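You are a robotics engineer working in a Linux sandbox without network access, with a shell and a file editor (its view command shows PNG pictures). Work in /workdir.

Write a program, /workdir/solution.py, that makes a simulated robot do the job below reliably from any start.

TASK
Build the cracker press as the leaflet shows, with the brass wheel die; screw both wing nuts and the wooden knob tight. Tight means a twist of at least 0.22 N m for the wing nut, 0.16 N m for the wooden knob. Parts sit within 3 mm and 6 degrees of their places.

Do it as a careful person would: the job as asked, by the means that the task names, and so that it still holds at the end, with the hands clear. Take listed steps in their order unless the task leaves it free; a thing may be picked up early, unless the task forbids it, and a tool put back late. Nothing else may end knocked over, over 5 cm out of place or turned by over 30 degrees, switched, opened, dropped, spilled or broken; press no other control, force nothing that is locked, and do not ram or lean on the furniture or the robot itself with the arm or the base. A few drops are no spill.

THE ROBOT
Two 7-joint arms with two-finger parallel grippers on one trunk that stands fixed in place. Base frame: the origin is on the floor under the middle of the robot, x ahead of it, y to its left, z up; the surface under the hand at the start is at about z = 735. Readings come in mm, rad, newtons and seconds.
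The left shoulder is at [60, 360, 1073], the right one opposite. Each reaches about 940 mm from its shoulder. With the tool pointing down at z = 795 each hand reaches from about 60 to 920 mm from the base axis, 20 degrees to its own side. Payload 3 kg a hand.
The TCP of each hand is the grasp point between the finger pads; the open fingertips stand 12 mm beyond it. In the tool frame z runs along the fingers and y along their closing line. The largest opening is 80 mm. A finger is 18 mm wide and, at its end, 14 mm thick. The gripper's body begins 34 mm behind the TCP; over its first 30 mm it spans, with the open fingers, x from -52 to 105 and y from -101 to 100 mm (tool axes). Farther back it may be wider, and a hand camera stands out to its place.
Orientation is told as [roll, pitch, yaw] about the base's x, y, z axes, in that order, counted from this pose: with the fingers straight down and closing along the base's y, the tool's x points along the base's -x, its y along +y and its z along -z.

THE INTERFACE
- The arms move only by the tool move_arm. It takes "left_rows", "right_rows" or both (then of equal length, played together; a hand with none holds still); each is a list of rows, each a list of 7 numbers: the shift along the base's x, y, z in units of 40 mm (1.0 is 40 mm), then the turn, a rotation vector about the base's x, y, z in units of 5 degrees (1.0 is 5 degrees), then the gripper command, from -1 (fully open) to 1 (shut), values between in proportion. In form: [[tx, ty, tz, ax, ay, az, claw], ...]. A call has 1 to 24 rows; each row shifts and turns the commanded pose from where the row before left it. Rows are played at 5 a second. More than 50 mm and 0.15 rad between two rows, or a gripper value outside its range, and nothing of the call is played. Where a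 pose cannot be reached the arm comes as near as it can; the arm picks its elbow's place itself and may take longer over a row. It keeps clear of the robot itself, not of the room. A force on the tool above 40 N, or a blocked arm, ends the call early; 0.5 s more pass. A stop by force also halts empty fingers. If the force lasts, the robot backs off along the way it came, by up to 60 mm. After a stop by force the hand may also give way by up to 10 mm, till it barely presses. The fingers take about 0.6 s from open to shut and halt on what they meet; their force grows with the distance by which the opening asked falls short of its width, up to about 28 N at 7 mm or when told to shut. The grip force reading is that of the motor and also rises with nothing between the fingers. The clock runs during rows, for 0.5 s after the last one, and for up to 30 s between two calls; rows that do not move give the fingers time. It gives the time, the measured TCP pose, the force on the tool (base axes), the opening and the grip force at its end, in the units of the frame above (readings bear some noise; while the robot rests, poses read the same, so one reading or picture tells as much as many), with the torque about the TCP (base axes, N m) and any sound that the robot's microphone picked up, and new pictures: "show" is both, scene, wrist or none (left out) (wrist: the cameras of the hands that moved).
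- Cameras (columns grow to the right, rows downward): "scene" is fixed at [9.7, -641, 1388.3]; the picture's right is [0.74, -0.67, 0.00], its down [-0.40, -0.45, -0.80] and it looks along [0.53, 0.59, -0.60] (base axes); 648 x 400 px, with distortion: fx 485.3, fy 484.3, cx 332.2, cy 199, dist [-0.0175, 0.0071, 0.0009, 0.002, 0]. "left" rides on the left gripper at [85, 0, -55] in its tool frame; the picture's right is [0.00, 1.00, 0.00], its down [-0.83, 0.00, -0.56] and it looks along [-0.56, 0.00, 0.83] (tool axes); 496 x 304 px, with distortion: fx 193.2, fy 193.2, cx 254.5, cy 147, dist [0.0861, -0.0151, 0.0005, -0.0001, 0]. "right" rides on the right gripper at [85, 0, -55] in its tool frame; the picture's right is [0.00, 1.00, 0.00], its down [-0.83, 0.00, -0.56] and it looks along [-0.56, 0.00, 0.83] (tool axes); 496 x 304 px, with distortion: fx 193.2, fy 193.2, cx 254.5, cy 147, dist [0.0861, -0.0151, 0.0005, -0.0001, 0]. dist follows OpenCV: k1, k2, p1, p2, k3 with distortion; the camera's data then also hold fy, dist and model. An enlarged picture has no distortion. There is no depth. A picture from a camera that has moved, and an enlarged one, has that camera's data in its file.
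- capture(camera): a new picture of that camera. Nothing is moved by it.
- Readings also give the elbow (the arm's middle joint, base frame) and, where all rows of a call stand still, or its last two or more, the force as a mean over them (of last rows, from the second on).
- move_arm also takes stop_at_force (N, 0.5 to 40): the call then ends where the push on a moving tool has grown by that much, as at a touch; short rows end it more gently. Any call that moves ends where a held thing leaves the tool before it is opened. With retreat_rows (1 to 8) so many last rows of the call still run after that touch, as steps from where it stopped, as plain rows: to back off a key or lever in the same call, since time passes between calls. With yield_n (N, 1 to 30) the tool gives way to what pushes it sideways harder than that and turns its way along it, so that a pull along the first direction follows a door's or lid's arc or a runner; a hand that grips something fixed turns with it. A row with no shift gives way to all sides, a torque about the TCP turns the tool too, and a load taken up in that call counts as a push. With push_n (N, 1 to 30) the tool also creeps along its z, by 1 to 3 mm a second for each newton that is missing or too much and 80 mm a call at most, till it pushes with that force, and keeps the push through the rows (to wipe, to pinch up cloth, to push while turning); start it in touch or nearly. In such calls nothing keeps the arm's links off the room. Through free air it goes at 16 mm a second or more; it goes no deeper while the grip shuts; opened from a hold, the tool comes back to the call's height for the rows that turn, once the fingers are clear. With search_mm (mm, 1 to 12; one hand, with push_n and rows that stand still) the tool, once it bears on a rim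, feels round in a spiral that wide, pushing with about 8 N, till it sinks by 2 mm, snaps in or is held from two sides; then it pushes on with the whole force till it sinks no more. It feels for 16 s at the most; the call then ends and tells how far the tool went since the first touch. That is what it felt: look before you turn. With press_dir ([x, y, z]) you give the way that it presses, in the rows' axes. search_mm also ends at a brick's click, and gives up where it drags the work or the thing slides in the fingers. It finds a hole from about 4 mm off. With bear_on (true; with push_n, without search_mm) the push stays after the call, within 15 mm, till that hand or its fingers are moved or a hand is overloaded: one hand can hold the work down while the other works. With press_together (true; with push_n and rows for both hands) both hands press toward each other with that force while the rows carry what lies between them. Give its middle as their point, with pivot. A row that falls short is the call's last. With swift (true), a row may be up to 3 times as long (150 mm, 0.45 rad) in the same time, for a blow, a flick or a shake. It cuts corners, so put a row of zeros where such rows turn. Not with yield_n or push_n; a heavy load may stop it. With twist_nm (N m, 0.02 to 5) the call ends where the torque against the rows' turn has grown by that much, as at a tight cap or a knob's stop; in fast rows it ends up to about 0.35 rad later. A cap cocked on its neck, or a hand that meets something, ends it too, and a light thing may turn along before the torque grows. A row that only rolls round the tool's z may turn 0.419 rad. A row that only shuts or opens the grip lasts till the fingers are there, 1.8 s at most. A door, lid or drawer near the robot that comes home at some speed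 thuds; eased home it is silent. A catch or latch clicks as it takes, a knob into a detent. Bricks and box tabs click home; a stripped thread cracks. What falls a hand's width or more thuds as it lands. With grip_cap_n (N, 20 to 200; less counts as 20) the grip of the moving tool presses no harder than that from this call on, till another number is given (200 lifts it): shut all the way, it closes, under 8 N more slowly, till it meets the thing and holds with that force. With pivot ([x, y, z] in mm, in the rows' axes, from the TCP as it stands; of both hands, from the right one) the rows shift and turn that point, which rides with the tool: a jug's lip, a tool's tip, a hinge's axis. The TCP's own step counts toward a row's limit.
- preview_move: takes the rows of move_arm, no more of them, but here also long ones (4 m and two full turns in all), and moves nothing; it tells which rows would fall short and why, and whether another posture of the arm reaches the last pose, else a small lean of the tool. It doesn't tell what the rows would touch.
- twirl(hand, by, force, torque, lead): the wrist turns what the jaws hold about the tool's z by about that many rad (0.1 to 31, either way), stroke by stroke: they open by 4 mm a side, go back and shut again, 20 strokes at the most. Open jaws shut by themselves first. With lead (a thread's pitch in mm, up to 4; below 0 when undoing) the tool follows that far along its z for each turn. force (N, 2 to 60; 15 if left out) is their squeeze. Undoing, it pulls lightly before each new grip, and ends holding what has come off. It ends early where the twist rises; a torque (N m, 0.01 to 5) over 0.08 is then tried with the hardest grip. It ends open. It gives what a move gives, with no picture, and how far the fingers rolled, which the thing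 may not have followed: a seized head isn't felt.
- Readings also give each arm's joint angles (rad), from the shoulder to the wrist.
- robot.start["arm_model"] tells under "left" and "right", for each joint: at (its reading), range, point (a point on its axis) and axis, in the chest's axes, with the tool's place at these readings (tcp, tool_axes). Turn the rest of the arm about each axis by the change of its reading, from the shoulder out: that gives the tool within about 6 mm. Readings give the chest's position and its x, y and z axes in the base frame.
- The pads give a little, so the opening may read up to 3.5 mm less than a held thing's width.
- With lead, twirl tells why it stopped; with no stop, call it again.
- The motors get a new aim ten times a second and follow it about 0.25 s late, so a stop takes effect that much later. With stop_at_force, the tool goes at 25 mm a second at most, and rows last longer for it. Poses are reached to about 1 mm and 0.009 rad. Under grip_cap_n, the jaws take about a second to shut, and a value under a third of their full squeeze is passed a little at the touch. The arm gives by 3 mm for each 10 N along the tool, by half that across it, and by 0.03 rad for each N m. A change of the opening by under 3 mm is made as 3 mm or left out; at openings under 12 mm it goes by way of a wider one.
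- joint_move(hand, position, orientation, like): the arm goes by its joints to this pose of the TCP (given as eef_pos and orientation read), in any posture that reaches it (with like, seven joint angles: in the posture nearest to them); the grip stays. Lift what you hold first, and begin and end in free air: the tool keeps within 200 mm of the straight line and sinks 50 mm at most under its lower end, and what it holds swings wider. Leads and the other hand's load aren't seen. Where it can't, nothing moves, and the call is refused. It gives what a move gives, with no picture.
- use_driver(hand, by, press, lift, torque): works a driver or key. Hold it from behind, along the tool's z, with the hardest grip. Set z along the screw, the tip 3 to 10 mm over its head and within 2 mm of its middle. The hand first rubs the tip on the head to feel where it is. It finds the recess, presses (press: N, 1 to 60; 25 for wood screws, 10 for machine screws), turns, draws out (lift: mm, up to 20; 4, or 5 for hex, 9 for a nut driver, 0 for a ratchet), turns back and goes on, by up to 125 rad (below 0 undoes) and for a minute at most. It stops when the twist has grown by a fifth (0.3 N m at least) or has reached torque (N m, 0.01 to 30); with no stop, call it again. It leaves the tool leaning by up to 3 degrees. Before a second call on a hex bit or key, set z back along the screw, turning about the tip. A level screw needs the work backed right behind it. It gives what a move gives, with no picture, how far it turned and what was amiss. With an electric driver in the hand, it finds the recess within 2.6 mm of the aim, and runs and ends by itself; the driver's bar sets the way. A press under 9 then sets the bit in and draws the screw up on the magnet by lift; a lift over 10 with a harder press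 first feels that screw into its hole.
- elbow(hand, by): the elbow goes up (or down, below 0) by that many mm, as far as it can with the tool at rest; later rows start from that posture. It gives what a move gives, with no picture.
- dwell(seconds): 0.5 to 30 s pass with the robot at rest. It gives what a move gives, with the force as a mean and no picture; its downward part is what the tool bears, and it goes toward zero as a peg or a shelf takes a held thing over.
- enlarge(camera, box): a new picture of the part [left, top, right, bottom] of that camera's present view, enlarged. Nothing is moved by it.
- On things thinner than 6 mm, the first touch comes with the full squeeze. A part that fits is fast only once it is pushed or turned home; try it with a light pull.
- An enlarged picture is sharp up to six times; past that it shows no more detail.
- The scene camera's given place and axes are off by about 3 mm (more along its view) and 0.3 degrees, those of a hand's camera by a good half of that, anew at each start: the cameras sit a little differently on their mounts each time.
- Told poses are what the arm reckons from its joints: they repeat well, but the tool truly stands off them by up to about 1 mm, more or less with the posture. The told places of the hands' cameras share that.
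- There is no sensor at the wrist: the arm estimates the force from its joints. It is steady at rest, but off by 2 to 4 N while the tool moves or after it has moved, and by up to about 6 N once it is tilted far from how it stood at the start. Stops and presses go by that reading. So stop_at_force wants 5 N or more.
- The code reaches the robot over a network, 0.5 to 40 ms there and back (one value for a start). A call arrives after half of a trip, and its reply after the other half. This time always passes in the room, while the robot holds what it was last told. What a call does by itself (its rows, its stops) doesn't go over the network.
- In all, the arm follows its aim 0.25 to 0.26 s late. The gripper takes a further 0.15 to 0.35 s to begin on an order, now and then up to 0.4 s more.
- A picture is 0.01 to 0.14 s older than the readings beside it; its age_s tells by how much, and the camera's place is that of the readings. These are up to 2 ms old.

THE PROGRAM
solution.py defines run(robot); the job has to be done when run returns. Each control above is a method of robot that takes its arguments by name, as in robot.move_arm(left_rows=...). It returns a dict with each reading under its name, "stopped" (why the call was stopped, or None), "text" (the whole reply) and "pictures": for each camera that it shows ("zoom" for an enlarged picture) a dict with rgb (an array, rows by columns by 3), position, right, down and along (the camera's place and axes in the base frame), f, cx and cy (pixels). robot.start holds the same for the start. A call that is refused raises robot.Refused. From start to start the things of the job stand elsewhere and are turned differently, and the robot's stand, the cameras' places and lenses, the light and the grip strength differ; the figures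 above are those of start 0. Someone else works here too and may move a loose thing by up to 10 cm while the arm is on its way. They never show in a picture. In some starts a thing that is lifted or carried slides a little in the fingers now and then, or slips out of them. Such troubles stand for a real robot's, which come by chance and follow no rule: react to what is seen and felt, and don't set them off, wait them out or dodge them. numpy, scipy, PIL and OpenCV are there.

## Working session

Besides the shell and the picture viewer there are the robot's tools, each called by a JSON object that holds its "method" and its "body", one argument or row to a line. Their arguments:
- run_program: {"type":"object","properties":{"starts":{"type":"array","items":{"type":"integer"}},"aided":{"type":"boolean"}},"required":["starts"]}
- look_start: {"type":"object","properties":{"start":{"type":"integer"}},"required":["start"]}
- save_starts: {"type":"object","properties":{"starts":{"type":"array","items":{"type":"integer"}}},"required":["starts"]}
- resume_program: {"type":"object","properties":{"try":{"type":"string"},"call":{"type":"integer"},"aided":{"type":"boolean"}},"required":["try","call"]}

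Start 0 reads:
clock: 0.0
left_eef_pos: [551.5, 158.6, 1041.0]
left_orientation: [0.0, 0.0, 0.0]
left_ft_force: [0.0, 0.0, 0.0]
left_moment: [0.0, 0.0, 0.0]
left_gripper_width: 79.9
left_finger_force: 0.0
left_joint angles: [0.29, -0.017, 0.099, 2.171, 0.002, 0.988, 0.387]
left_elbow: [131.0, 330.0, 1390.1]
right_eef_pos: [511.8, -272.2, 1089.8]
right_orientation: [0.0, 0.0, -0.002]
right_ft_force: [0.0, 0.0, 0.0]
right_moment: [0.0, 0.0, 0.0]
right_gripper_width: 79.9
right_finger_force: 0.1
right_joint angles: [0.096, -0.278, 0.089, 2.325, 0.028, 1.094, 0.171]
right_elbow: [51.1, -353.0, 1398.9]
chest position: [-0.0, 0.1, 1072.8]
chest axes: [[1.0, -0.0002, 0.0], [0.0002, 1.0, 0.0], [0.0, 0.0, 1.0]]
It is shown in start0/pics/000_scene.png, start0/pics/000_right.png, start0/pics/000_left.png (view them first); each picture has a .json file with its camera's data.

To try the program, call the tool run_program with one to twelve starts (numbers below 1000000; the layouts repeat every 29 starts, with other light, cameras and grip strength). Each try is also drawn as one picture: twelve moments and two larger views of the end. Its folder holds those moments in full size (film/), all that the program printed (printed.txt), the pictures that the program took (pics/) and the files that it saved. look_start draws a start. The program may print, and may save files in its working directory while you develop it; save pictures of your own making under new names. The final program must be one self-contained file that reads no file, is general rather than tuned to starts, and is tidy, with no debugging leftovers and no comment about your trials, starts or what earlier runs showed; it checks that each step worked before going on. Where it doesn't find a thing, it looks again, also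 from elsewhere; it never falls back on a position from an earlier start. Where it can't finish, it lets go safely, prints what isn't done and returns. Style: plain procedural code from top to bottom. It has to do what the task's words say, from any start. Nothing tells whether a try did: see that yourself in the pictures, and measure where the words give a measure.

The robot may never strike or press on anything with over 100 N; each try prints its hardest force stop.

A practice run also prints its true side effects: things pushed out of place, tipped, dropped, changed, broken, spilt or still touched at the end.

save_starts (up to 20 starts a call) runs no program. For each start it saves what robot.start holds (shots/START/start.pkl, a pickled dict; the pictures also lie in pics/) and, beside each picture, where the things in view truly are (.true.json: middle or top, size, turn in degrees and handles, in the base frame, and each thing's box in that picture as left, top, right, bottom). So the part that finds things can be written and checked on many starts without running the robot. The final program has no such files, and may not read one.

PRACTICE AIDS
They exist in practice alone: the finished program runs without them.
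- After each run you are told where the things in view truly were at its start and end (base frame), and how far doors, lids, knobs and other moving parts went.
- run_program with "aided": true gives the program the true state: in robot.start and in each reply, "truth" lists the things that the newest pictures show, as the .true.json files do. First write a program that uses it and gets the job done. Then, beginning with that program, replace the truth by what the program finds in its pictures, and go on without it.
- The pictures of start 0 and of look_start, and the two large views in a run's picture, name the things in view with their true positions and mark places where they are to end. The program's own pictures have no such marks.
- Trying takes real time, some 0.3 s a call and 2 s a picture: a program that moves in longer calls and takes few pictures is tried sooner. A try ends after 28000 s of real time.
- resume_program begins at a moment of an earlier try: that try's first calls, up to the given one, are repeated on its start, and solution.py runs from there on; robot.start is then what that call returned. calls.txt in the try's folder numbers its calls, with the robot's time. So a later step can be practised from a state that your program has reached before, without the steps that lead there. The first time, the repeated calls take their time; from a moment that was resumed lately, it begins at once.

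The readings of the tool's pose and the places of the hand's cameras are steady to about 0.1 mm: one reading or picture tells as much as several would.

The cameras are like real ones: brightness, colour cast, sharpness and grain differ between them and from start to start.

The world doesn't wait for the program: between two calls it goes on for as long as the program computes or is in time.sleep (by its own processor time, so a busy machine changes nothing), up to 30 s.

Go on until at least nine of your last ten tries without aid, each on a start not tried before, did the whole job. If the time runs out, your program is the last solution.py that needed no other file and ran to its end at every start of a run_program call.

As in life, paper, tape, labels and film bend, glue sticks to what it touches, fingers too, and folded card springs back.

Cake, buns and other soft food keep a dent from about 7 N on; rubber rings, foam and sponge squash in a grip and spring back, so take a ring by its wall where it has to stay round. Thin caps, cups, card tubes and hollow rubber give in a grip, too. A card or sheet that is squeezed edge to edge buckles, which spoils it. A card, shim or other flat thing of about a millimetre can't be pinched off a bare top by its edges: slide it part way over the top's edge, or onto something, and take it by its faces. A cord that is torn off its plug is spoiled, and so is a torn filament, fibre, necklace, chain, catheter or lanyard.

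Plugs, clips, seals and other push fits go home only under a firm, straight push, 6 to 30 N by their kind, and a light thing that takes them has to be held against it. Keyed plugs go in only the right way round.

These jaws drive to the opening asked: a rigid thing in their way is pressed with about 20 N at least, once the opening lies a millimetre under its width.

```bash
cd /workdir; ls -laR . | head -50; cat start0/pics/*.json; nproc; free -g; python3 -V
```

```text
.:
total 16
drwxr-xr-x  4 agent agent 4096 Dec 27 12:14 .
drwxr-xr-x 22 root  root  4096 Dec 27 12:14 ..
drwxr-xr-x  2 agent agent 4096 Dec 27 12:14 pics
drwxr-xr-x  3 agent agent 4096 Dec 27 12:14 start0

./pics:
total 8
drwxr-xr-x 2 agent agent 4096 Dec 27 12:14 .
drwxr-xr-x 4 agent agent 4096 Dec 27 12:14 ..

./start0:
total 12
drwxr-xr-x 3 agent agent 4096 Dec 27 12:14 .
drwxr-xr-x 4 agent agent 4096 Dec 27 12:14 ..
drwxr-xr-x 2 agent agent 4096 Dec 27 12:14 pics

./start0/pics:
total 852
drwxr-xr-x 2 agent agent   4096 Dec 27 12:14 .
drwxr-xr-x 3 agent agent   4096 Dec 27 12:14 ..
-rw-r--r-- 1 agent agent    269 Jan  1  1970 000_left.json
-rw-r--r-- 1 agent agent 222534 Jan  1  1970 000_left.png
-rw-r--r-- 1 agent agent    274 Jan  1  1970 000_right.json
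-rw-r--r-- 1 agent agent 260495 Jan  1  1970 000_right.png
-rw-r--r-- 1 agent agent    271 Jan  1  1970 000_scene.json
-rw-r--r-- 1 agent agent 363199 Jan  1  1970 000_scene.png
{"position": [465.7, 158.6, 1096.0], "right": [0.0004, 1.0, -0.0006], "down": [0.8265, -0.0, 0.563], "along": [0.563, -0.0008, -0.8265], "f": 193.2, "cx": 254.5, "cy": 147.0, "fy": 193.2, "dist": [0.0861, -0.0151, 0.0005, -0.0001, 0], "model": "radial", "age_s": 0.026}{"position": [427.0, -273.0, 1143.5], "right": [0.0022, 1.0, -0.0005], "down": [0.8263, -0.0015, 0.5633], "along": [0.5633, -0.0017, -0.8263], "f": 193.2, "cx": 254.5, "cy": 147.0, "fy": 193.2, "dist": [0.0861, -0.0151, 0.0005, -0.0001, 0], "model": "radial", "age_s": 0.04}{"position": [9.7, -641.0, 1388.3], "right": [0.7429, -0.6694, 0.0], "down": [-0.4034, -0.4477, -0.798], "along": [0.5342, 0.5928, -0.6027], "f": 485.3, "cx": 332.2, "cy": 199.0, "fy": 484.3, "dist": [-0.0175, 0.0071, 0.0009, 0.002, 0], "model": "radial", "age_s": 0.115}2
               total        used        free      shared  buff/cache   available
Mem:               3           0           3           0           0           3
Swap:              0           0           0
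Python 3.13.15
```

View /workdir/start0/pics/000_scene.png

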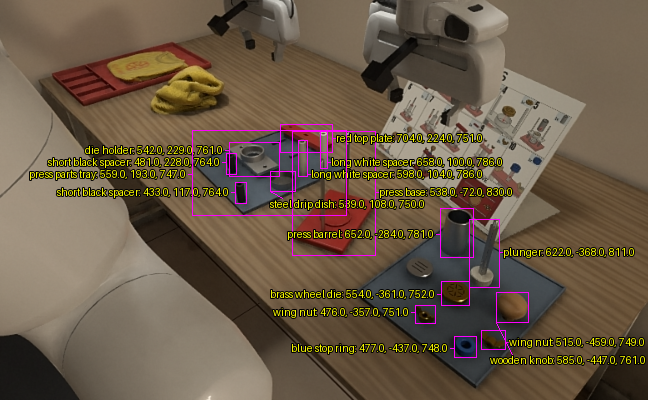

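View /workdir/start0/pics/000_right.png

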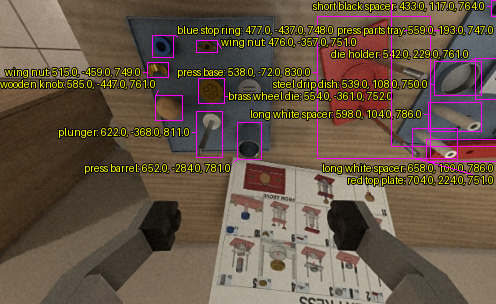

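View /workdir/start0/pics/000_left.png

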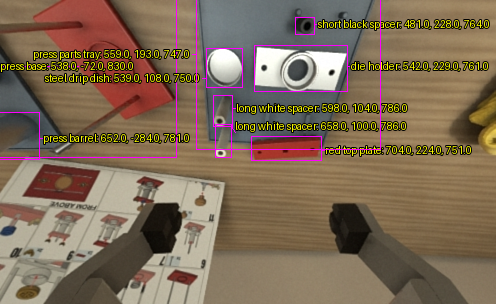

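{"method": "save_starts", "body": {
  "starts": [0,1,2,3,4,5,6,7,8,9,10,11,12,13,14,15,16,17,18,19]
}}

```text
shots/0: start.pkl, pics/000_scene.true.json, pics/000_right.true.json, pics/000_left.true.json
shots/1: start.pkl, pics/000_scene.true.json, pics/000_right.true.json, pics/000_left.true.json
shots/2: start.pkl, pics/000_scene.true.json, pics/000_right.true.json, pics/000_left.true.json
shots/3: start.pkl, pics/000_scene.true.json, pics/000_right.true.json, pics/000_left.true.json
shots/4: start.pkl, pics/000_scene.true.json, pics/000_right.true.json, pics/000_left.true.json
shots/5: start.pkl, pics/000_scene.true.json, pics/000_right.true.json, pics/000_left.true.json
shots/6: start.pkl, pics/000_scene.true.json, pics/000_right.true.json, pics/000_left.true.json
shots/7: start.pkl, pics/000_scene.true.json, pics/000_right.true.json, pics/000_left.true.json
shots/8: start.pkl, pics/000_scene.true.json, pics/000_right.true.json, pics/000_left.true.json
shots/9: start.pkl, pics/000_scene.true.json, pics/000_right.true.json, pics/000_left.true.json
shots/10: start.pkl, pics/000_scene.true.json, pics/000_right.true.json, pics/000_left.true.json
shots/11: start.pkl, pics/000_scene.true.json, pics/000_right.true.json, pics/000_left.true.json
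shots/12: start.pkl, pics/000_scene.true.json, pics/000_right.true.json, pics/000_left.true.json
shots/13: start.pkl, pics/000_scene.true.json, pics/000_right.true.json, pics/000_left.true.json
shots/14: start.pkl, pics/000_scene.true.json, pics/000_right.true.json, pics/000_left.true.json
shots/15: start.pkl, pics/000_scene.true.json, pics/000_right.true.json, pics/000_left.true.json
shots/16: start.pkl, pics/000_scene.true.json, pics/000_right.true.json, pics/000_left.true.json
shots/17: start.pkl, pics/000_scene.true.json, pics/000_right.true.json, pics/000_left.true.json
shots/18: start.pkl, pics/000_scene.true.json, pics/000_right.true.json, pics/000_left.true.json
shots/19: start.pkl, pics/000_scene.true.json, pics/000_right.true.json, pics/000_left.true.json
```

```bash
cd /workdir; cat > solution.py <<'EOF'
import numpy as np, pickle
def run(robot):
    s = robot.start
    print(s.keys())
    for k,v in s.items():
        if k!='pictures': print(k, v)
    r = robot.enlarge(camera='scene', box=[370,50,600,230])
    print(r['text'])
    print({k:(v if k!='rgb' else v.shape) for k,v in r['pictures']['zoom'].items()})
    r = robot.enlarge(camera='right', box=[200,150,380,304])
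    r = robot.enlarge(camera='scene', box=[180,100,400,270])
    r = robot.enlarge(camera='scene', box=[360,190,580,390])
    r = robot.enlarge(camera='right', box=[120,10,290,170])
    r = robot.enlarge(camera='left', box=[180,0,360,170])
EOF
```

```text
(no output)
```

{"method": "run_program", "body": {
  "starts": [0],
  "aided": true
}}

```text
start 0: the program ran to its end; ended at 0 s after 6 calls; force stops 0; side effects: none; picture: runs/002_start0/film.png
truly, at the start (base frame, mm): press base middle [538.0, -72.0, 830.0], turned -158.0 degrees; steel drip dish middle [539.0, 108.0, 750.0], turned -73.0 degrees; short black spacer middle [433.0, 117.0, 764.0], turned 180.0 degrees; long white spacer middle [598.0, 104.0, 786.0], turned -94.0 degrees; short black spacer middle [481.0, 228.0, 764.0], turned -152.0 degrees; long white spacer middle [658.0, 100.0, 786.0], turned -94.0 degrees; die holder middle [542.0, 229.0, 761.0], turned -94.0 degrees; red top plate middle [704.0, 224.0, 751.0], turned -83.0 degrees; brass wheel die middle [554.0, -361.0, 752.0], turned -89.0 degrees; press barrel middle [652.0, -284.0, 781.0], turned -89.0 degrees; plunger middle [622.0, -368.0, 811.0], turned -112.0 degrees; blue stop ring middle [477.0, -437.0, 748.0], turned -89.0 degrees; wing nut middle [515.0, -459.0, 749.0], turned 98.0 degrees; wing nut middle [476.0, -357.0, 751.0], turned -89.0 degrees; wooden knob middle [585.0, -447.0, 761.0], turned 83.0 degrees; press parts tray middle [559.0, 193.0, 747.0], turned -94.0 degrees
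truly, at the end (base frame, mm): press base middle [538.0, -72.0, 830.0], turned -158.0 degrees; steel drip dish middle [539.0, 108.0, 750.0], turned -73.0 degrees; short black spacer middle [433.0, 117.0, 764.0], turned 180.0 degrees; long white spacer middle [598.0, 104.0, 786.0], turned -94.0 degrees; short black spacer middle [481.0, 228.0, 764.0], turned -152.0 degrees; long white spacer middle [658.0, 100.0, 786.0], turned -94.0 degrees; die holder middle [542.0, 229.0, 761.0], turned -94.0 degrees; red top plate middle [704.0, 224.0, 751.0], turned -83.0 degrees; brass wheel die middle [554.0, -361.0, 752.0], turned -89.0 degrees; press barrel middle [652.0, -284.0, 781.0], turned -89.0 degrees; plunger middle [622.0, -368.0, 811.0], turned -112.0 degrees; blue stop ring middle [477.0, -437.0, 748.0], turned -89.0 degrees; wing nut middle [515.0, -459.0, 749.0], turned 98.0 degrees; wing nut middle [476.0, -357.0, 751.0], turned -89.0 degrees; wooden knob middle [585.0, -447.0, 761.0], turned 83.0 degrees; press parts tray middle [559.0, 193.0, 747.0], turned -94.0 degrees
size': [30.0, 30.0, 14.0], 'yaw': -89.0, 'tilt': 0, 'foot_top_z': [741.0, 755.0]}, {'name': 'wing nut', 'centre': [515.0, -459.0, 749.0], 'size': [38.0, 17.0, 21.0], 'yaw': 98.0, 'tilt': 90, 'foot_top_z': [741.0, 758.0]}, {'name': 'wing nut', 'centre': [476.0, -357.0, 751.0], 'size': [38.0, 17.0, 21.0], 'yaw': -89.0, 'tilt': 0, 'foot_top_z': [741.0, 762.0]}, {'name': 'wooden knob', 'centre': [585.0, -447.0, 761.0], 'size': [48.0, 48.0, 41.0], 'yaw': 83.0, 'tilt': 0, 'foot_top_z': [741.0, 782.0]}, {'name': 'press parts tray', 'centre': [559.0, 193.0, 747.0], 'size': [250.0, 280.0, 24.0], 'yaw': -94.0, 'tilt': 0, 'foot_top_z': [735.0, 759.0]}]
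arm_model {'left': {'at': [0.28955, -0.01763, 0.09861, 2.17102, 0.00209, 0.98768, 0.38781], 'range': [[-2.86234, 2.86234], [-1.72788, 1.72788], [-2.86234, 2.86234], [0.10472, 3.03687], [-2.86234, 2.86234], [-0.57596, 3.12414], [-3.64774, 2.07694]], 'point': [[60.0, 360.0, 0.0], [60.0, 360.0, 0.0], [54.7, 361.6, 316.0], [131.0, 330.4, 317.4], [469.9, 192.0, 175.0], [469.9, 192.0, 175.0], [551.4, 158.8, 68.0]], 'axis': [[0.0, 0.0, -1.0], [0.2855, 0.9584, 0.0], [0.0169, -0.005, -0.9998], [0.3785, 0.9256, 0.0017], [-0.7732, 0.3152, 0.5503], [0.3774, 0.926, -0.0001], [-0.0003, 0.0002, 1.0]], 'slides': [False, False, False, False, False, False, False], 'tcp': [551.4, 158.8, -32.0], 'tool_axes': [[-1.0, -0.0008, -0.0003], [-0.0008, 1.0, -0.0002], [0.0003, -0.0002, -1.0]]}, 'right': {'at': [0.09617, -0.27821, 0.08971, 2.32408, 0.02775, 1.09415, 0.17069], 'range': [[-2.86234, 2.86234], [-1.72788, 1.72788], [-2.86234, 2.86234], [0.10472, 3.03687], [-2.86234, 2.86234], [-0.57596, 3.12414], [-3.64774, 2.07694]], 'point': [[60.0, -360.0, 0.0], [60.0, -360.0, 0.0], [-26.4, -368.3, 303.8], [51.5, -353.4, 326.4], [424.8, -287.1, 223.8], [424.8, -287.1, 223.8], [511.6, -272.2, 116.8]], 'axis': [[0.0, 0.0, 1.0], [-0.0959, 0.9954, 0.0], [-0.2734, -0.0264, 0.9615], [-0.1814, 0.9831, -0.0246], [0.8761, 0.1501, -0.4582], [-0.1689, 0.9856, 0.0], [0.0006, 0.0001, -1.0]], 'slides': [False, False, False, False, False, False, False], 'tcp': [511.7, -272.2, 16.8], 'tool_axes': [[-1.0, 0.001, -0.0006], [0.001, 1.0, 0.0001], [0.0006, 0.0001, -1.0]]}}
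2.20 times; it has an f, cx and cy of its own
{'position': array([   9.7, -641. , 1388.3]), 'right': array([ 0.7429, -0.6694,  0.    ]), 'down': array([-0.4034, -0.4477, -0.798 ]), 'along': array([ 0.5342,  0.5928, -0.6027]), 'f': 1065.8, 'cx': -12.4, 'cy': 329.6, 'age_s': 0.108, 'rgb': (398, 648, 3)}
```

```bash
cd /workdir; ls -R runs shots/0; cat runs/002_start0/printed.txt | cut -c1-3500; cat shots/0/pics/000_scene.true.json
```

```text
runs:
002_start0

runs/002_start0:
calls.txt
film
film.png
pics
printed.txt
solution.py

runs/002_start0/film:
00_0s.png
01_0s.png
02_0s.png
03_0s.png
04_0s.png
05_0s.png
06_0s.png
07_0s.png
08_0s.png
09_0s.png
10_0s.png
11_0s.png

runs/002_start0/pics:
000_left.json
000_left.png
000_right.json
000_right.png
000_scene.json
000_scene.png
001_zoom.json
001_zoom.png
002_zoom.json
002_zoom.png
003_zoom.json
003_zoom.png
004_zoom.json
004_zoom.png
005_zoom.json
005_zoom.png
006_zoom.json
006_zoom.png

shots/0:
pics
start.pkl

shots/0/pics:
000_left.json
000_left.png
000_left.true.json
000_right.json
000_right.png
000_right.true.json
000_scene.json
000_scene.png
000_scene.true.json
dict_keys(['stopped', 'text', 'clock', 'left_eef_pos', 'left_orientation', 'left_ft_force', 'left_moment', 'left_gripper_width', 'left_finger_force', 'left_joint angles', 'left_elbow', 'right_eef_pos', 'right_orientation', 'right_ft_force', 'right_moment', 'right_gripper_width', 'right_finger_force', 'right_joint angles', 'right_elbow', 'chest position', 'chest axes', 'truth', 'pictures', 'arm_model'])
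stopped None
text clock: 0.0
left_eef_pos: [551.5, 158.6, 1041.0]
left_orientation: [0.0, 0.0, 0.0]
left_ft_force: [0.0, 0.0, 0.0]
left_moment: [0.0, 0.0, 0.0]
left_gripper_width: 79.9
left_finger_force: 0.0
left_joint angles: [0.29, -0.017, 0.099, 2.171, 0.002, 0.988, 0.387]
left_elbow: [131.0, 330.0, 1390.1]
right_eef_pos: [511.8, -272.2, 1089.8]
right_orientation: [0.0, 0.0, -0.002]
right_ft_force: [0.0, 0.0, 0.0]
right_moment: [0.0, 0.0, 0.0]
right_gripper_width: 79.9
right_finger_force: 0.1
right_joint angles: [0.096, -0.278, 0.089, 2.325, 0.028, 1.094, 0.171]
right_elbow: [51.1, -353.0, 1398.9]
chest position: [-0.0, 0.1, 1072.8]
chest axes: [[1.0, -0.0002, 0.0], [0.0002, 1.0, 0.0], [0.0, 0.0, 1.0]]
clock 0.0
left_eef_pos [551.5, 158.6, 1041.0]
left_orientation [0.0, 0.0, 0.0]
left_ft_force [0.0, 0.0, 0.0]
left_moment [0.0, 0.0, 0.0]
left_gripper_width 79.9
left_finger_force 0.0
left_joint angles [0.29, -0.017, 0.099, 2.171, 0.002, 0.988, 0.387]
left_elbow [131.0, 330.0, 1390.1]
right_eef_pos [511.8, -272.2, 1089.8]
right_orientation [0.0, 0.0, -0.002]
right_ft_force [0.0, 0.0, 0.0]
right_moment [0.0, 0.0, 0.0]
right_gripper_width 79.9
right_finger_force 0.1
right_joint angles [0.096, -0.278, 0.089, 2.325, 0.028, 1.094, 0.171]
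right_elbow [51.1, -353.0, 1398.9]
chest position [-0.0, 0.1, 1072.8]
chest axes [[1.0, -0.0002, 0.0], [0.0002, 1.0, 0.0], [0.0, 0.0, 1.0]]
truth [{'name': 'press base', 'centre': [538.0, -72.0, 830.0], 'size': [170.0, 110.0, 191.0], 'yaw': -158.0, 'tilt': 0, 'foot_top_z': [735.0, 926.0]}, {'name': 'steel drip dish', 'centre': [539.0, 108.0, 750.0], 'size': [57.0, 57.0, 18.0], 'yaw': -73.0, 'tilt': 0, 'foot_top_z': [741.0, 759.0]}, {'name': 'short black spacer', 'centre': [433.0, 117.0, 764.0], 'size': [18.0, 18.0, 46.0], 'yaw': 180.0, 'tilt': 0, 'foot_top_z': [741.0, 787.0]}, {'name': 'long white spacer', 'centre': [598.0, 104.0, 786.0], 'size': [18.0, 18.0, 90.0], 'yaw': -94.0, 'tilt': 0, 'foot_top_z': [741.0, 831.0]}, {'name': 'short black spacer', 'centre': [481.0, 228.0, 764.0], 'size': [18.0, 18.0, 46.0], 'yaw': -152.0, 'tilt': 0, 'foot_top_z': [741.0, 787.0]}, {'name': 'long white spacer', 'centre': [658.0, 100.0, 786.0], 'size': [18.0, 18.0, 90.0], 'yaw': -94.0, 'tilt': 0, 'foot_top_z': [741.0, 831.0]}, {'name': 'die holder', 'centre': [542.0, 229.0, 761.0], 'size': [140.0, 58.0, 25.0], 'yaw': -94.0, 'tilt': 0, 'foot_top_z': [749.0, 774.0]}, {'name': 'red top plate', 'centre': [704.0, 224.0, 751.0], 'size': [140.0, 52.0, 12.0], 'yaw': -83.0, 'tilt': 15, 'foot_top_z': [735.0, 766.0]}, {'name': 'brass wheel die', 'centre': [554.0, -361.0, 752.0], 'size': [48.0, 48.0, 10.0], 'yaw': -89.0, 'tilt': 0, 'foot_top_z': [747.0, 757.0]}, {'name': 'press barrel', 'centre': [652.0, -284.0, 781.0], 'size': [48.0, 48.0, 80.0], 'yaw': -89.0, 'tilt': 0, 'foot_top_z': [741.0, 821.0]}, {'name': 'plunger', 'centre': [622.0, -368.0, 811.0], 'size': [40.0, 40.0, 140.0], 'yaw': -112.0, 'tilt': 0, 'foot_top_z': [741.0, 881.0]}, {'name': 'blue stop ring', 'centre': [477.0, -437.0, 748.0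], 'size': [30.0, 30.0, 14.0], 'yaw': -89.0, 'tilt': 0, 'foot_top_z': [741.0, 755.0]}, {'name': 'wing nut', 'centre': [515.0, -459.0, 749.0], 'size': [38.0, 17.0, 21.0], 'yaw': 98.0, 'tilt': 90, 'foot_top_z': [741.0, 758.0]}, {'name': 'wing nut', 'centre': [476.0, -357.0, 751.0], 'size': [38.0, 17.0, 21.0], 'yaw': -89.0, 'tilt': 0, 'foot_top_z': [741.0, 762.0]}, {'name': 'wooden knob', 'centre': [585.0, -447.0, 761.0], 'size': [48.0, 48.0, 41.0], 'yaw': 83.0, 'tilt': 0, 'foot_top_z': [741.0, 782.0]}, {'name': 'press parts tray', 'centre': [559.0, 193.0, 747.0], 'size': [250.0, 280.0, 24.0], 'yaw': -94.0, 'tilt': 0, 'foot_top_z': [735.0, 759.0]}]
arm_model {'left': {'at': [0.28955, -0.01763, 0.09861, 2.17102, 0.00209, 0.98768, 0.38781], 'range': [[-2.86234, 2.86234], [-1.72788, 1.72788], [-2.86234, 2.86234], [0.10472, 3.03687], [-2.86234, 2.86234], [-0.57596, 3.12414], [-3.64774, 2.07694]], 'point': [[60.0, 360.0, 0.0], [60.0, 360.0, 0.0], [54.7, 361.6, 316.0], [131.0, 330.4, 317.4], [469.9, 192.0, 175.0], [469.9, 192.0, 175.0], [551.4, 158.8, 68.0]], 'axis': [[0.0, 0.0, -1.0], [0.2855, 0.9584, 0.0], [0.0169, -0.005, -0.9998], [0.3785, 0.9256, 0.0017], [-0.7732, 0.3152, 0.5503], [0.3774, 0.926, -0.0001], [-0.0003, 0.0002, 1.0]], 'slides': [False, False, False, False, False, False, False], 'tcp': [551.4, 158.8, -32.0], 'tool_axes': [[-1.0, -0.0008, -0.0003], [-0.0008, 1.0, -0.0002], [0.0003, -0.0002, -1.0]]}, 'right': {'at': [0.09617, -0.27821, 0.08971, 2.32408, 0.02775, 1.09415, 0.17069], 'range': [[-2.86234, 2.86234], [-1.72788, 1.72788], [-2.86234, 2.86234], [0.10472, 3.03687], [-2.86234, 2.86234], [-0.57596, 3.12414], [-3.64774, 2.07694]], 'point': [[60.0, -360.0, 0.0], [60.0, -360.0, 0.0], [-26.4, -368.3, 303.8], [51.5, -353.4, 326.4], [424.8, -287.1, 223.8], [424.8,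 -287.1, 223.8], [511.6, -272.2, 116.8]], 'axis': [[0.0, 0.0, 1.0], [-0.0959, 0.9954, 0.0], [-0.2734, -0.0264, 0.9615], [-0.1814, 0.9831, -0.0246], [0.8761, 0.1501, -0.4582], [-0.1689, 0.9856, 0.0], [0.0006, 0.0001, -1.0]], 'slides': [False, False, False, False, False, False, False], 'tcp': [511.7, -272.2, 16.8], 'tool_axes': [[-1.0, 0.001, -0.0006], [0.001, 1.0, 0.0001], [0.0006, 0.0001, -1.0]]}}
2.20 times; it has an f, cx and cy of its own
{'position': array([   9.7, -641. , 1388.3]), 'right': array([ 0.7429, -0.6694,  0.    ]), 'down': array([-0.4034, -0.4477, -0.798 ]), 'along': array([ 0.5342,  0.5928, -0.6027]), 'f': 1065.8, 'cx': -12.4, 'cy': 329.6, 'age_s': 0.108, 'rgb': (398, 648, 3)}
{"time_s": 0.0, "things": [{"name": "press base", "centre": [538.0, -72.0, 830.0], "size": [170.0, 110.0, 191.0], "yaw": -158.0, "tilt": 0, "foot_top_z": [735.0, 926.0], "box": [292, 131, 375, 255]}, {"name": "steel drip dish", "centre": [539.0, 108.0, 750.0], "size": [57.0, 57.0, 18.0], "yaw": -73.0, "tilt": 0, "foot_top_z": [741.0, 759.0], "box": [270, 171, 295, 191]}, {"name": "short black spacer", "centre": [433.0, 117.0, 764.0], "size": [18.0, 18.0, 46.0], "yaw": 180.0, "tilt": 0, "foot_top_z": [741.0, 787.0], "box": [235, 182, 246, 203]}, {"name": "long white spacer", "centre": [598.0, 104.0, 786.0], "size": [18.0, 18.0, 90.0], "yaw": -94.0, "tilt": 0, "foot_top_z": [741.0, 831.0], "box": [298, 140, 307, 176]}, {"name": "short black spacer", "centre": [481.0, 228.0, 764.0], "size": [18.0, 18.0, 46.0], "yaw": -152.0, "tilt": 0, "foot_top_z": [741.0, 787.0], "box": [226, 153, 236, 174]}, {"name": "long white spacer", "centre": [658.0, 100.0, 786.0], "size": [18.0, 18.0, 90.0], "yaw": -94.0, "tilt": 0, "foot_top_z": [741.0, 831.0], "box": [320, 131, 327, 168]}, {"name": "die holder",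 "centre": [542.0, 229.0, 761.0], "size": [140.0, 58.0, 25.0], "yaw": -94.0, "tilt": 0, "foot_top_z": [749.0, 774.0], "box": [229, 142, 279, 176]}, {"name": "red top plate", "centre": [704.0, 224.0, 751.0], "size": [140.0, 52.0, 12.0], "yaw": -83.0, "tilt": 15, "foot_top_z": [735.0, 766.0], "box": [280, 124, 332, 152]}, {"name": "brass wheel die", "centre": [554.0, -361.0, 752.0], "size": [48.0, 48.0, 10.0], "yaw": -89.0, "tilt": 0, "foot_top_z": [747.0, 757.0], "box": [441, 281, 469, 305]}, {"name": "press barrel", "centre": [652.0, -284.0, 781.0], "size": [48.0, 48.0, 80.0], "yaw": -89.0, "tilt": 0, "foot_top_z": [741.0, 821.0], "box": [440, 208, 473, 257]}, {"name": "plunger", "centre": [622.0, -368.0, 811.0], "size": [40.0, 40.0, 140.0], "yaw": -112.0, "tilt": 0, "foot_top_z": [741.0, 881.0], "box": [469, 219, 499, 287]}, {"name": "blue stop ring", "centre": [477.0, -437.0, 748.0], "size": [30.0, 30.0, 14.0], "yaw": -89.0, "tilt": 0, "foot_top_z": [741.0, 755.0], "box": [454, 336, 476, 357]}, {"name": "wing nut", "centre": [515.0, -459.0, 749.0], "size": [38.0, 17.0, 21.0], "yaw": 98.0, "tilt": 90, "foot_top_z": [741.0, 758.0], "box": [481, 330, 505, 349]}, {"name": "wing nut", "centre": [476.0, -357.0, 751.0], "size": [38.0, 17.0, 21.0], "yaw": -89.0, "tilt": 0, "foot_top_z": [741.0, 762.0], "box": [415, 305, 435, 323]}, {"name": "wooden knob", "centre": [585.0, -447.0, 761.0], "size": [48.0, 48.0, 41.0], "yaw": 83.0, "tilt": 0, "foot_top_z": [741.0, 782.0], "box": [496, 292, 528, 322]}, {"name": "press parts tray", "centre": [559.0, 193.0, 747.0], "size": [250.0, 280.0, 24.0], "yaw": -94.0, "tilt": 0, "foot_top_z": [735.0, 759.0], "box": [192, 130, 346, 215]}]}
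```

View /workdir/runs/002_start0/pics/001_zoom.png

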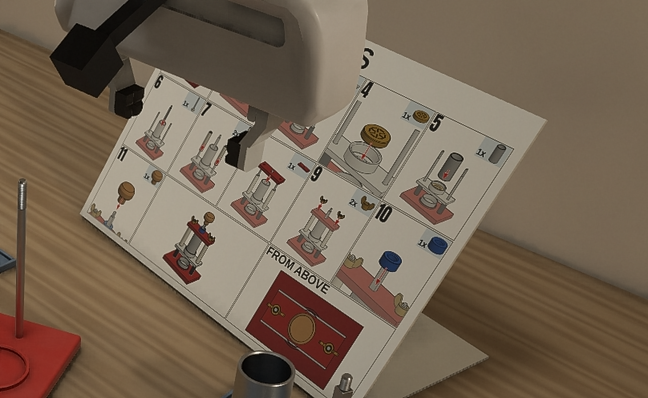

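View /workdir/runs/002_start0/pics/003_zoom.png

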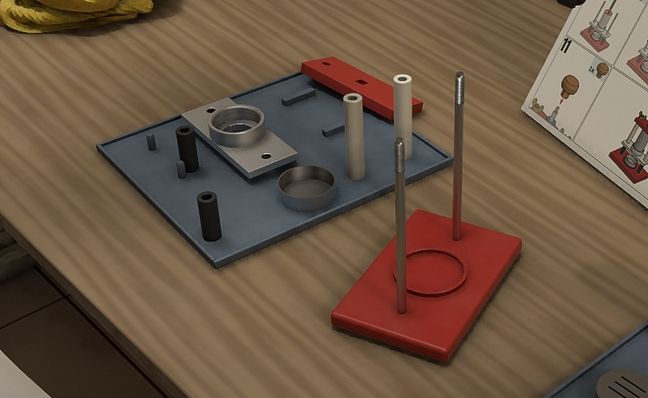

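View /workdir/runs/002_start0/pics/004_zoom.png

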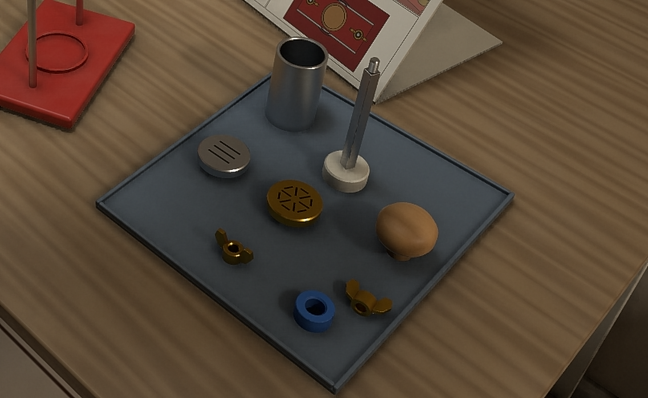

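View /workdir/runs/002_start0/film.png

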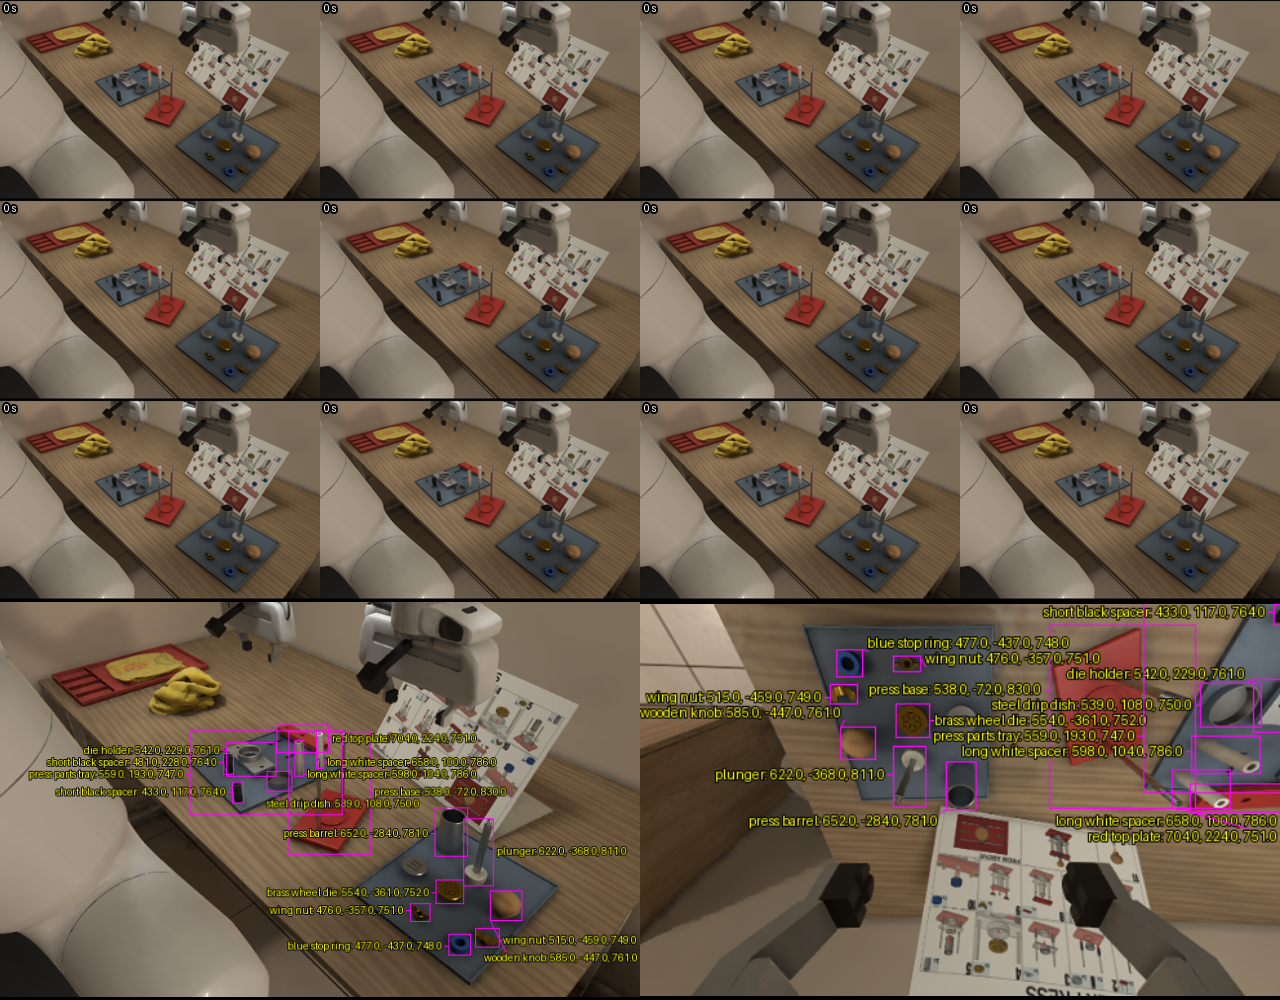

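```bash
cd /workdir; mkdir -p dev; cat > dev/list.py <<'EOF'
import json,glob,pickle,numpy as np
from collections import defaultdict
D=defaultdict(list)
for s in range(20):
    th={}
    seen=[]
    for c in ('scene','left','right'):
        for t in json.load(open(f'shots/{s}/pics/000_{c}.true.json'))['things']:
            k=(t['name'],tuple(t['centre']))
            if k not in seen:
                seen.append(k); D[t['name']].append((s,t))
for n,l in D.items():
    print(n)
    for s,t in l: print('  ',s,t['centre'],t['size'],t['yaw'],t['tilt'],t['foot_top_z'])
EOF
python3 dev/list.py | tr -d '[],' | sed 's/\.0//g' > dev/list.txt; grep -v '^ ' dev/list.txt; awk '/^[a-z]/{p=($0~/press base|top plate|wing nut|die holder|tray/)} p' dev/list.txt
python3 - <<'EOF'
from PIL import Image
import pickle
ims=[Image.fromarray(pickle.load(open(f'/workdir/shots/{s}/start.pkl','rb'))['pictures']['scene']['rgb']) for s in range(20)]
for k in range(0,20,6):
    W=Image.new('RGB',(648*2,400*3))
    for i,im in enumerate(ims[k:k+6]): W.paste(im,((i%2)*648,(i//2)*400))
    W.save(f'/workdir/dev/mont{k}.png')
EOF
```

```text
press base
steel drip dish
short black spacer
long white spacer
die holder
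red top plate
brass wheel die
press barrel
plunger
blue stop ring
wing nut
wooden knob
press parts tray
steel ribbon die
press fittings tray
press base
   0 538 -72 830 170 110 191 -158 0 735 926
   1 517 -72 830 170 110 191 35 0 735 926
   2 701 -72 830 170 110 191 168 0 735 926
   3 663 -17 830 170 110 191 3 0 735 926
   4 649 79 830 170 110 191 -11 0 735 926
   5 587 99 830 170 110 191 -148 0 735 926
   6 592 -41 830 170 110 191 -107 0 735 926
   7 678 -113 830 170 110 191 59 0 735 926
   8 677 8 830 170 110 191 -103 0 735 926
   9 476 73 830 170 110 191 -65 0 735 926
   10 623 -6 830 170 110 191 -137 0 735 926
   11 730 2 830 170 110 191 -160 0 735 926
   12 719 58 830 170 110 191 152 0 735 926
   13 532 -6 830 170 110 191 -125 0 735 926
   14 693 -34 830 170 110 191 -8 0 735 926
   15 738 -6 830 170 110 191 84 0 735 926
   16 476 10 830 170 110 191 166 0 735 926
   17 569 -7 830 170 110 191 -144 0 735 926
   18 625 16 830 170 110 191 -172 0 735 926
   19 624 57 830 170 110 191 112 0 735 926
die holder
   0 542 229 761 140 58 25 -94 0 749 774
   1 535 225 761 140 58 25 -90 0 749 774
   2 684 211 761 140 58 25 -88 0 749 774
   3 636 322 761 140 58 25 -89 0 749 774
   4 700 369 761 140 58 25 -89 0 749 774
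   5 784 368 753 140 58 25 112 6 735 771
   6 628 259 761 140 58 25 -91 0 749 774
   7 654 233 759 140 58 25 -47 5 741 777
   8 692 308 761 140 58 25 -91 0 749 774
   9 570 367 761 140 58 25 126 0 749 774
   10 585 275 761 140 58 25 -90 0 749 774
   11 669 303 761 140 58 25 -84 0 749 774
   12 678 384 761 140 58 25 -94 0 749 774
   13 562 306 761 140 58 25 -83 0 749 774
   14 635 275 761 140 58 25 -90 0 749 774
   15 685 275 761 140 58 25 -90 0 749 774
   16 493 326 761 140 58 25 -95 0 749 774
   17 535 325 761 140 58 25 -90 0 749 774
   18 635 275 761 140 58 25 -90 0 749 774
   19 635 375 761 140 58 25 -90 0 749 774
red top plate
   0 704 224 751 140 52 12 -83 15 735 766
   1 711 218 749 140 52 12 28 6 735 764
   2 879 213 747 140 52 12 -51 6 735 760
   3 786 323 750 140 52 12 90 7 741 760
   4 862 365 751 140 52 12 -161 8 735 767
   5 685 375 755 140 52 12 -90 0 749 761
   6 762 259 752 140 52 12 13 3 742 763
   7 842 193 747 140 52 12 -13 5 735 759
   8 800 281 755 140 52 12 -55 0 749 761
   9 725 366 747 140 52 12 -109 7 735 759
   10 727 263 752 140 52 12 -27 4 741 764
   11 842 307 750 140 52 12 176 7 735 764
   12 760 354 755 140 52 12 87 0 749 761
   13 745 296 749 140 52 12 14 6 735 763
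   14 786 254 751 140 52 12 151 3 741 760
   15 785 275 755 140 52 12 -90 0 749 761
   16 684 295 748 140 52 12 -26 5 735 761
   17 704 315 750 140 52 12 -22 7 735 765
   18 818 257 749 140 52 12 -156 6 735 762
   19 735 375 755 140 52 12 -90 0 749 761
wing nut
   0 515 -459 749 38 17 21 98 90 741 758
   0 476 -357 751 38 17 21 -89 0 741 762
   1 428 -203 743 38 17 21 -50 90 735 752
   1 469 -344 749 38 17 21 161 90 741 758
   2 546 -226 743 38 17 21 115 90 735 752
   2 583 -382 751 38 17 21 -82 0 741 762
   3 506 -179 749 38 17 21 -109 90 741 758
   3 534 -250 749 38 17 21 78 90 741 758
   4 700 -95 743 38 17 21 113 90 735 752
   4 566 -234 749 38 17 21 -150 90 741 758
   5 491 -90 749 38 17 21 65 90 741 758
   5 607 -328 749 38 17 21 -145 90 741 758
   6 554 -404 749 38 17 21 27 90 741 758
   6 520 -283 749 38 17 21 -134 90 741 758
   7 500 -308 749 38 17 21 -85 90 741 758
   7 514 -391 749 38 17 21 -79 90 741 758
   8 557 -202 749 38 17 21 121 90 741 758
   8 565 -294 749 38 17 21 -109 90 741 758
   9 432 -154 751 38 17 21 -87 0 741 762
   9 436 -227 751 38 17 21 -87 0 741 762
   10 457 -236 751 38 17 21 -73 0 741 762
   10 465 -287 749 38 17 21 -17 90 741 758
   11 551 -278 749 38 17 21 22 90 741 758
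   11 752 -367 749 38 17 21 -26 90 741 758
   12 743 -181 749 38 17 21 86 90 741 758
   12 628 -87 749 38 17 21 -58 90 741 758
   13 473 -159 749 38 17 21 -9 90 741 758
   13 470 -250 749 38 17 21 75 90 741 758
   14 513 -274 751 38 17 21 -63 0 741 762
   14 468 -388 743 38 17 21 47 90 735 752
   15 592 -252 751 38 17 21 -94 0 741 762
   15 667 -435 749 38 17 21 75 90 741 758
   16 358 -212 749 38 17 21 -61 90 741 758
   16 400 -304 751 38 17 21 -75 0 741 762
   17 400 -172 749 38 17 21 10 90 741 758
   17 403 -242 749 38 17 21 122 90 741 758
   18 515 -260 751 38 17 21 -86 0 741 762
   18 657 -172 743 38 17 21 -38 90 735 752
   19 547 -218 749 38 17 21 -50 90 741 758
   19 501 -272 743 38 17 21 -9 90 729 758
press parts tray
   0 559 193 747 250 280 24 -94 0 735 759
   7 655 190 747 250 280 24 -90 0 735 759
   9 554 322 747 250 280 24 -88 0 735 759
   12 695 348 747 250 280 24 -94 0 735 759
   16 510 290 747 250 280 24 -95 0 735 759
   17 555 290 747 250 280 24 -90 0 735 759
press fittings tray
   10 574 -283 741 250 280 12 -73 0 735 747
```

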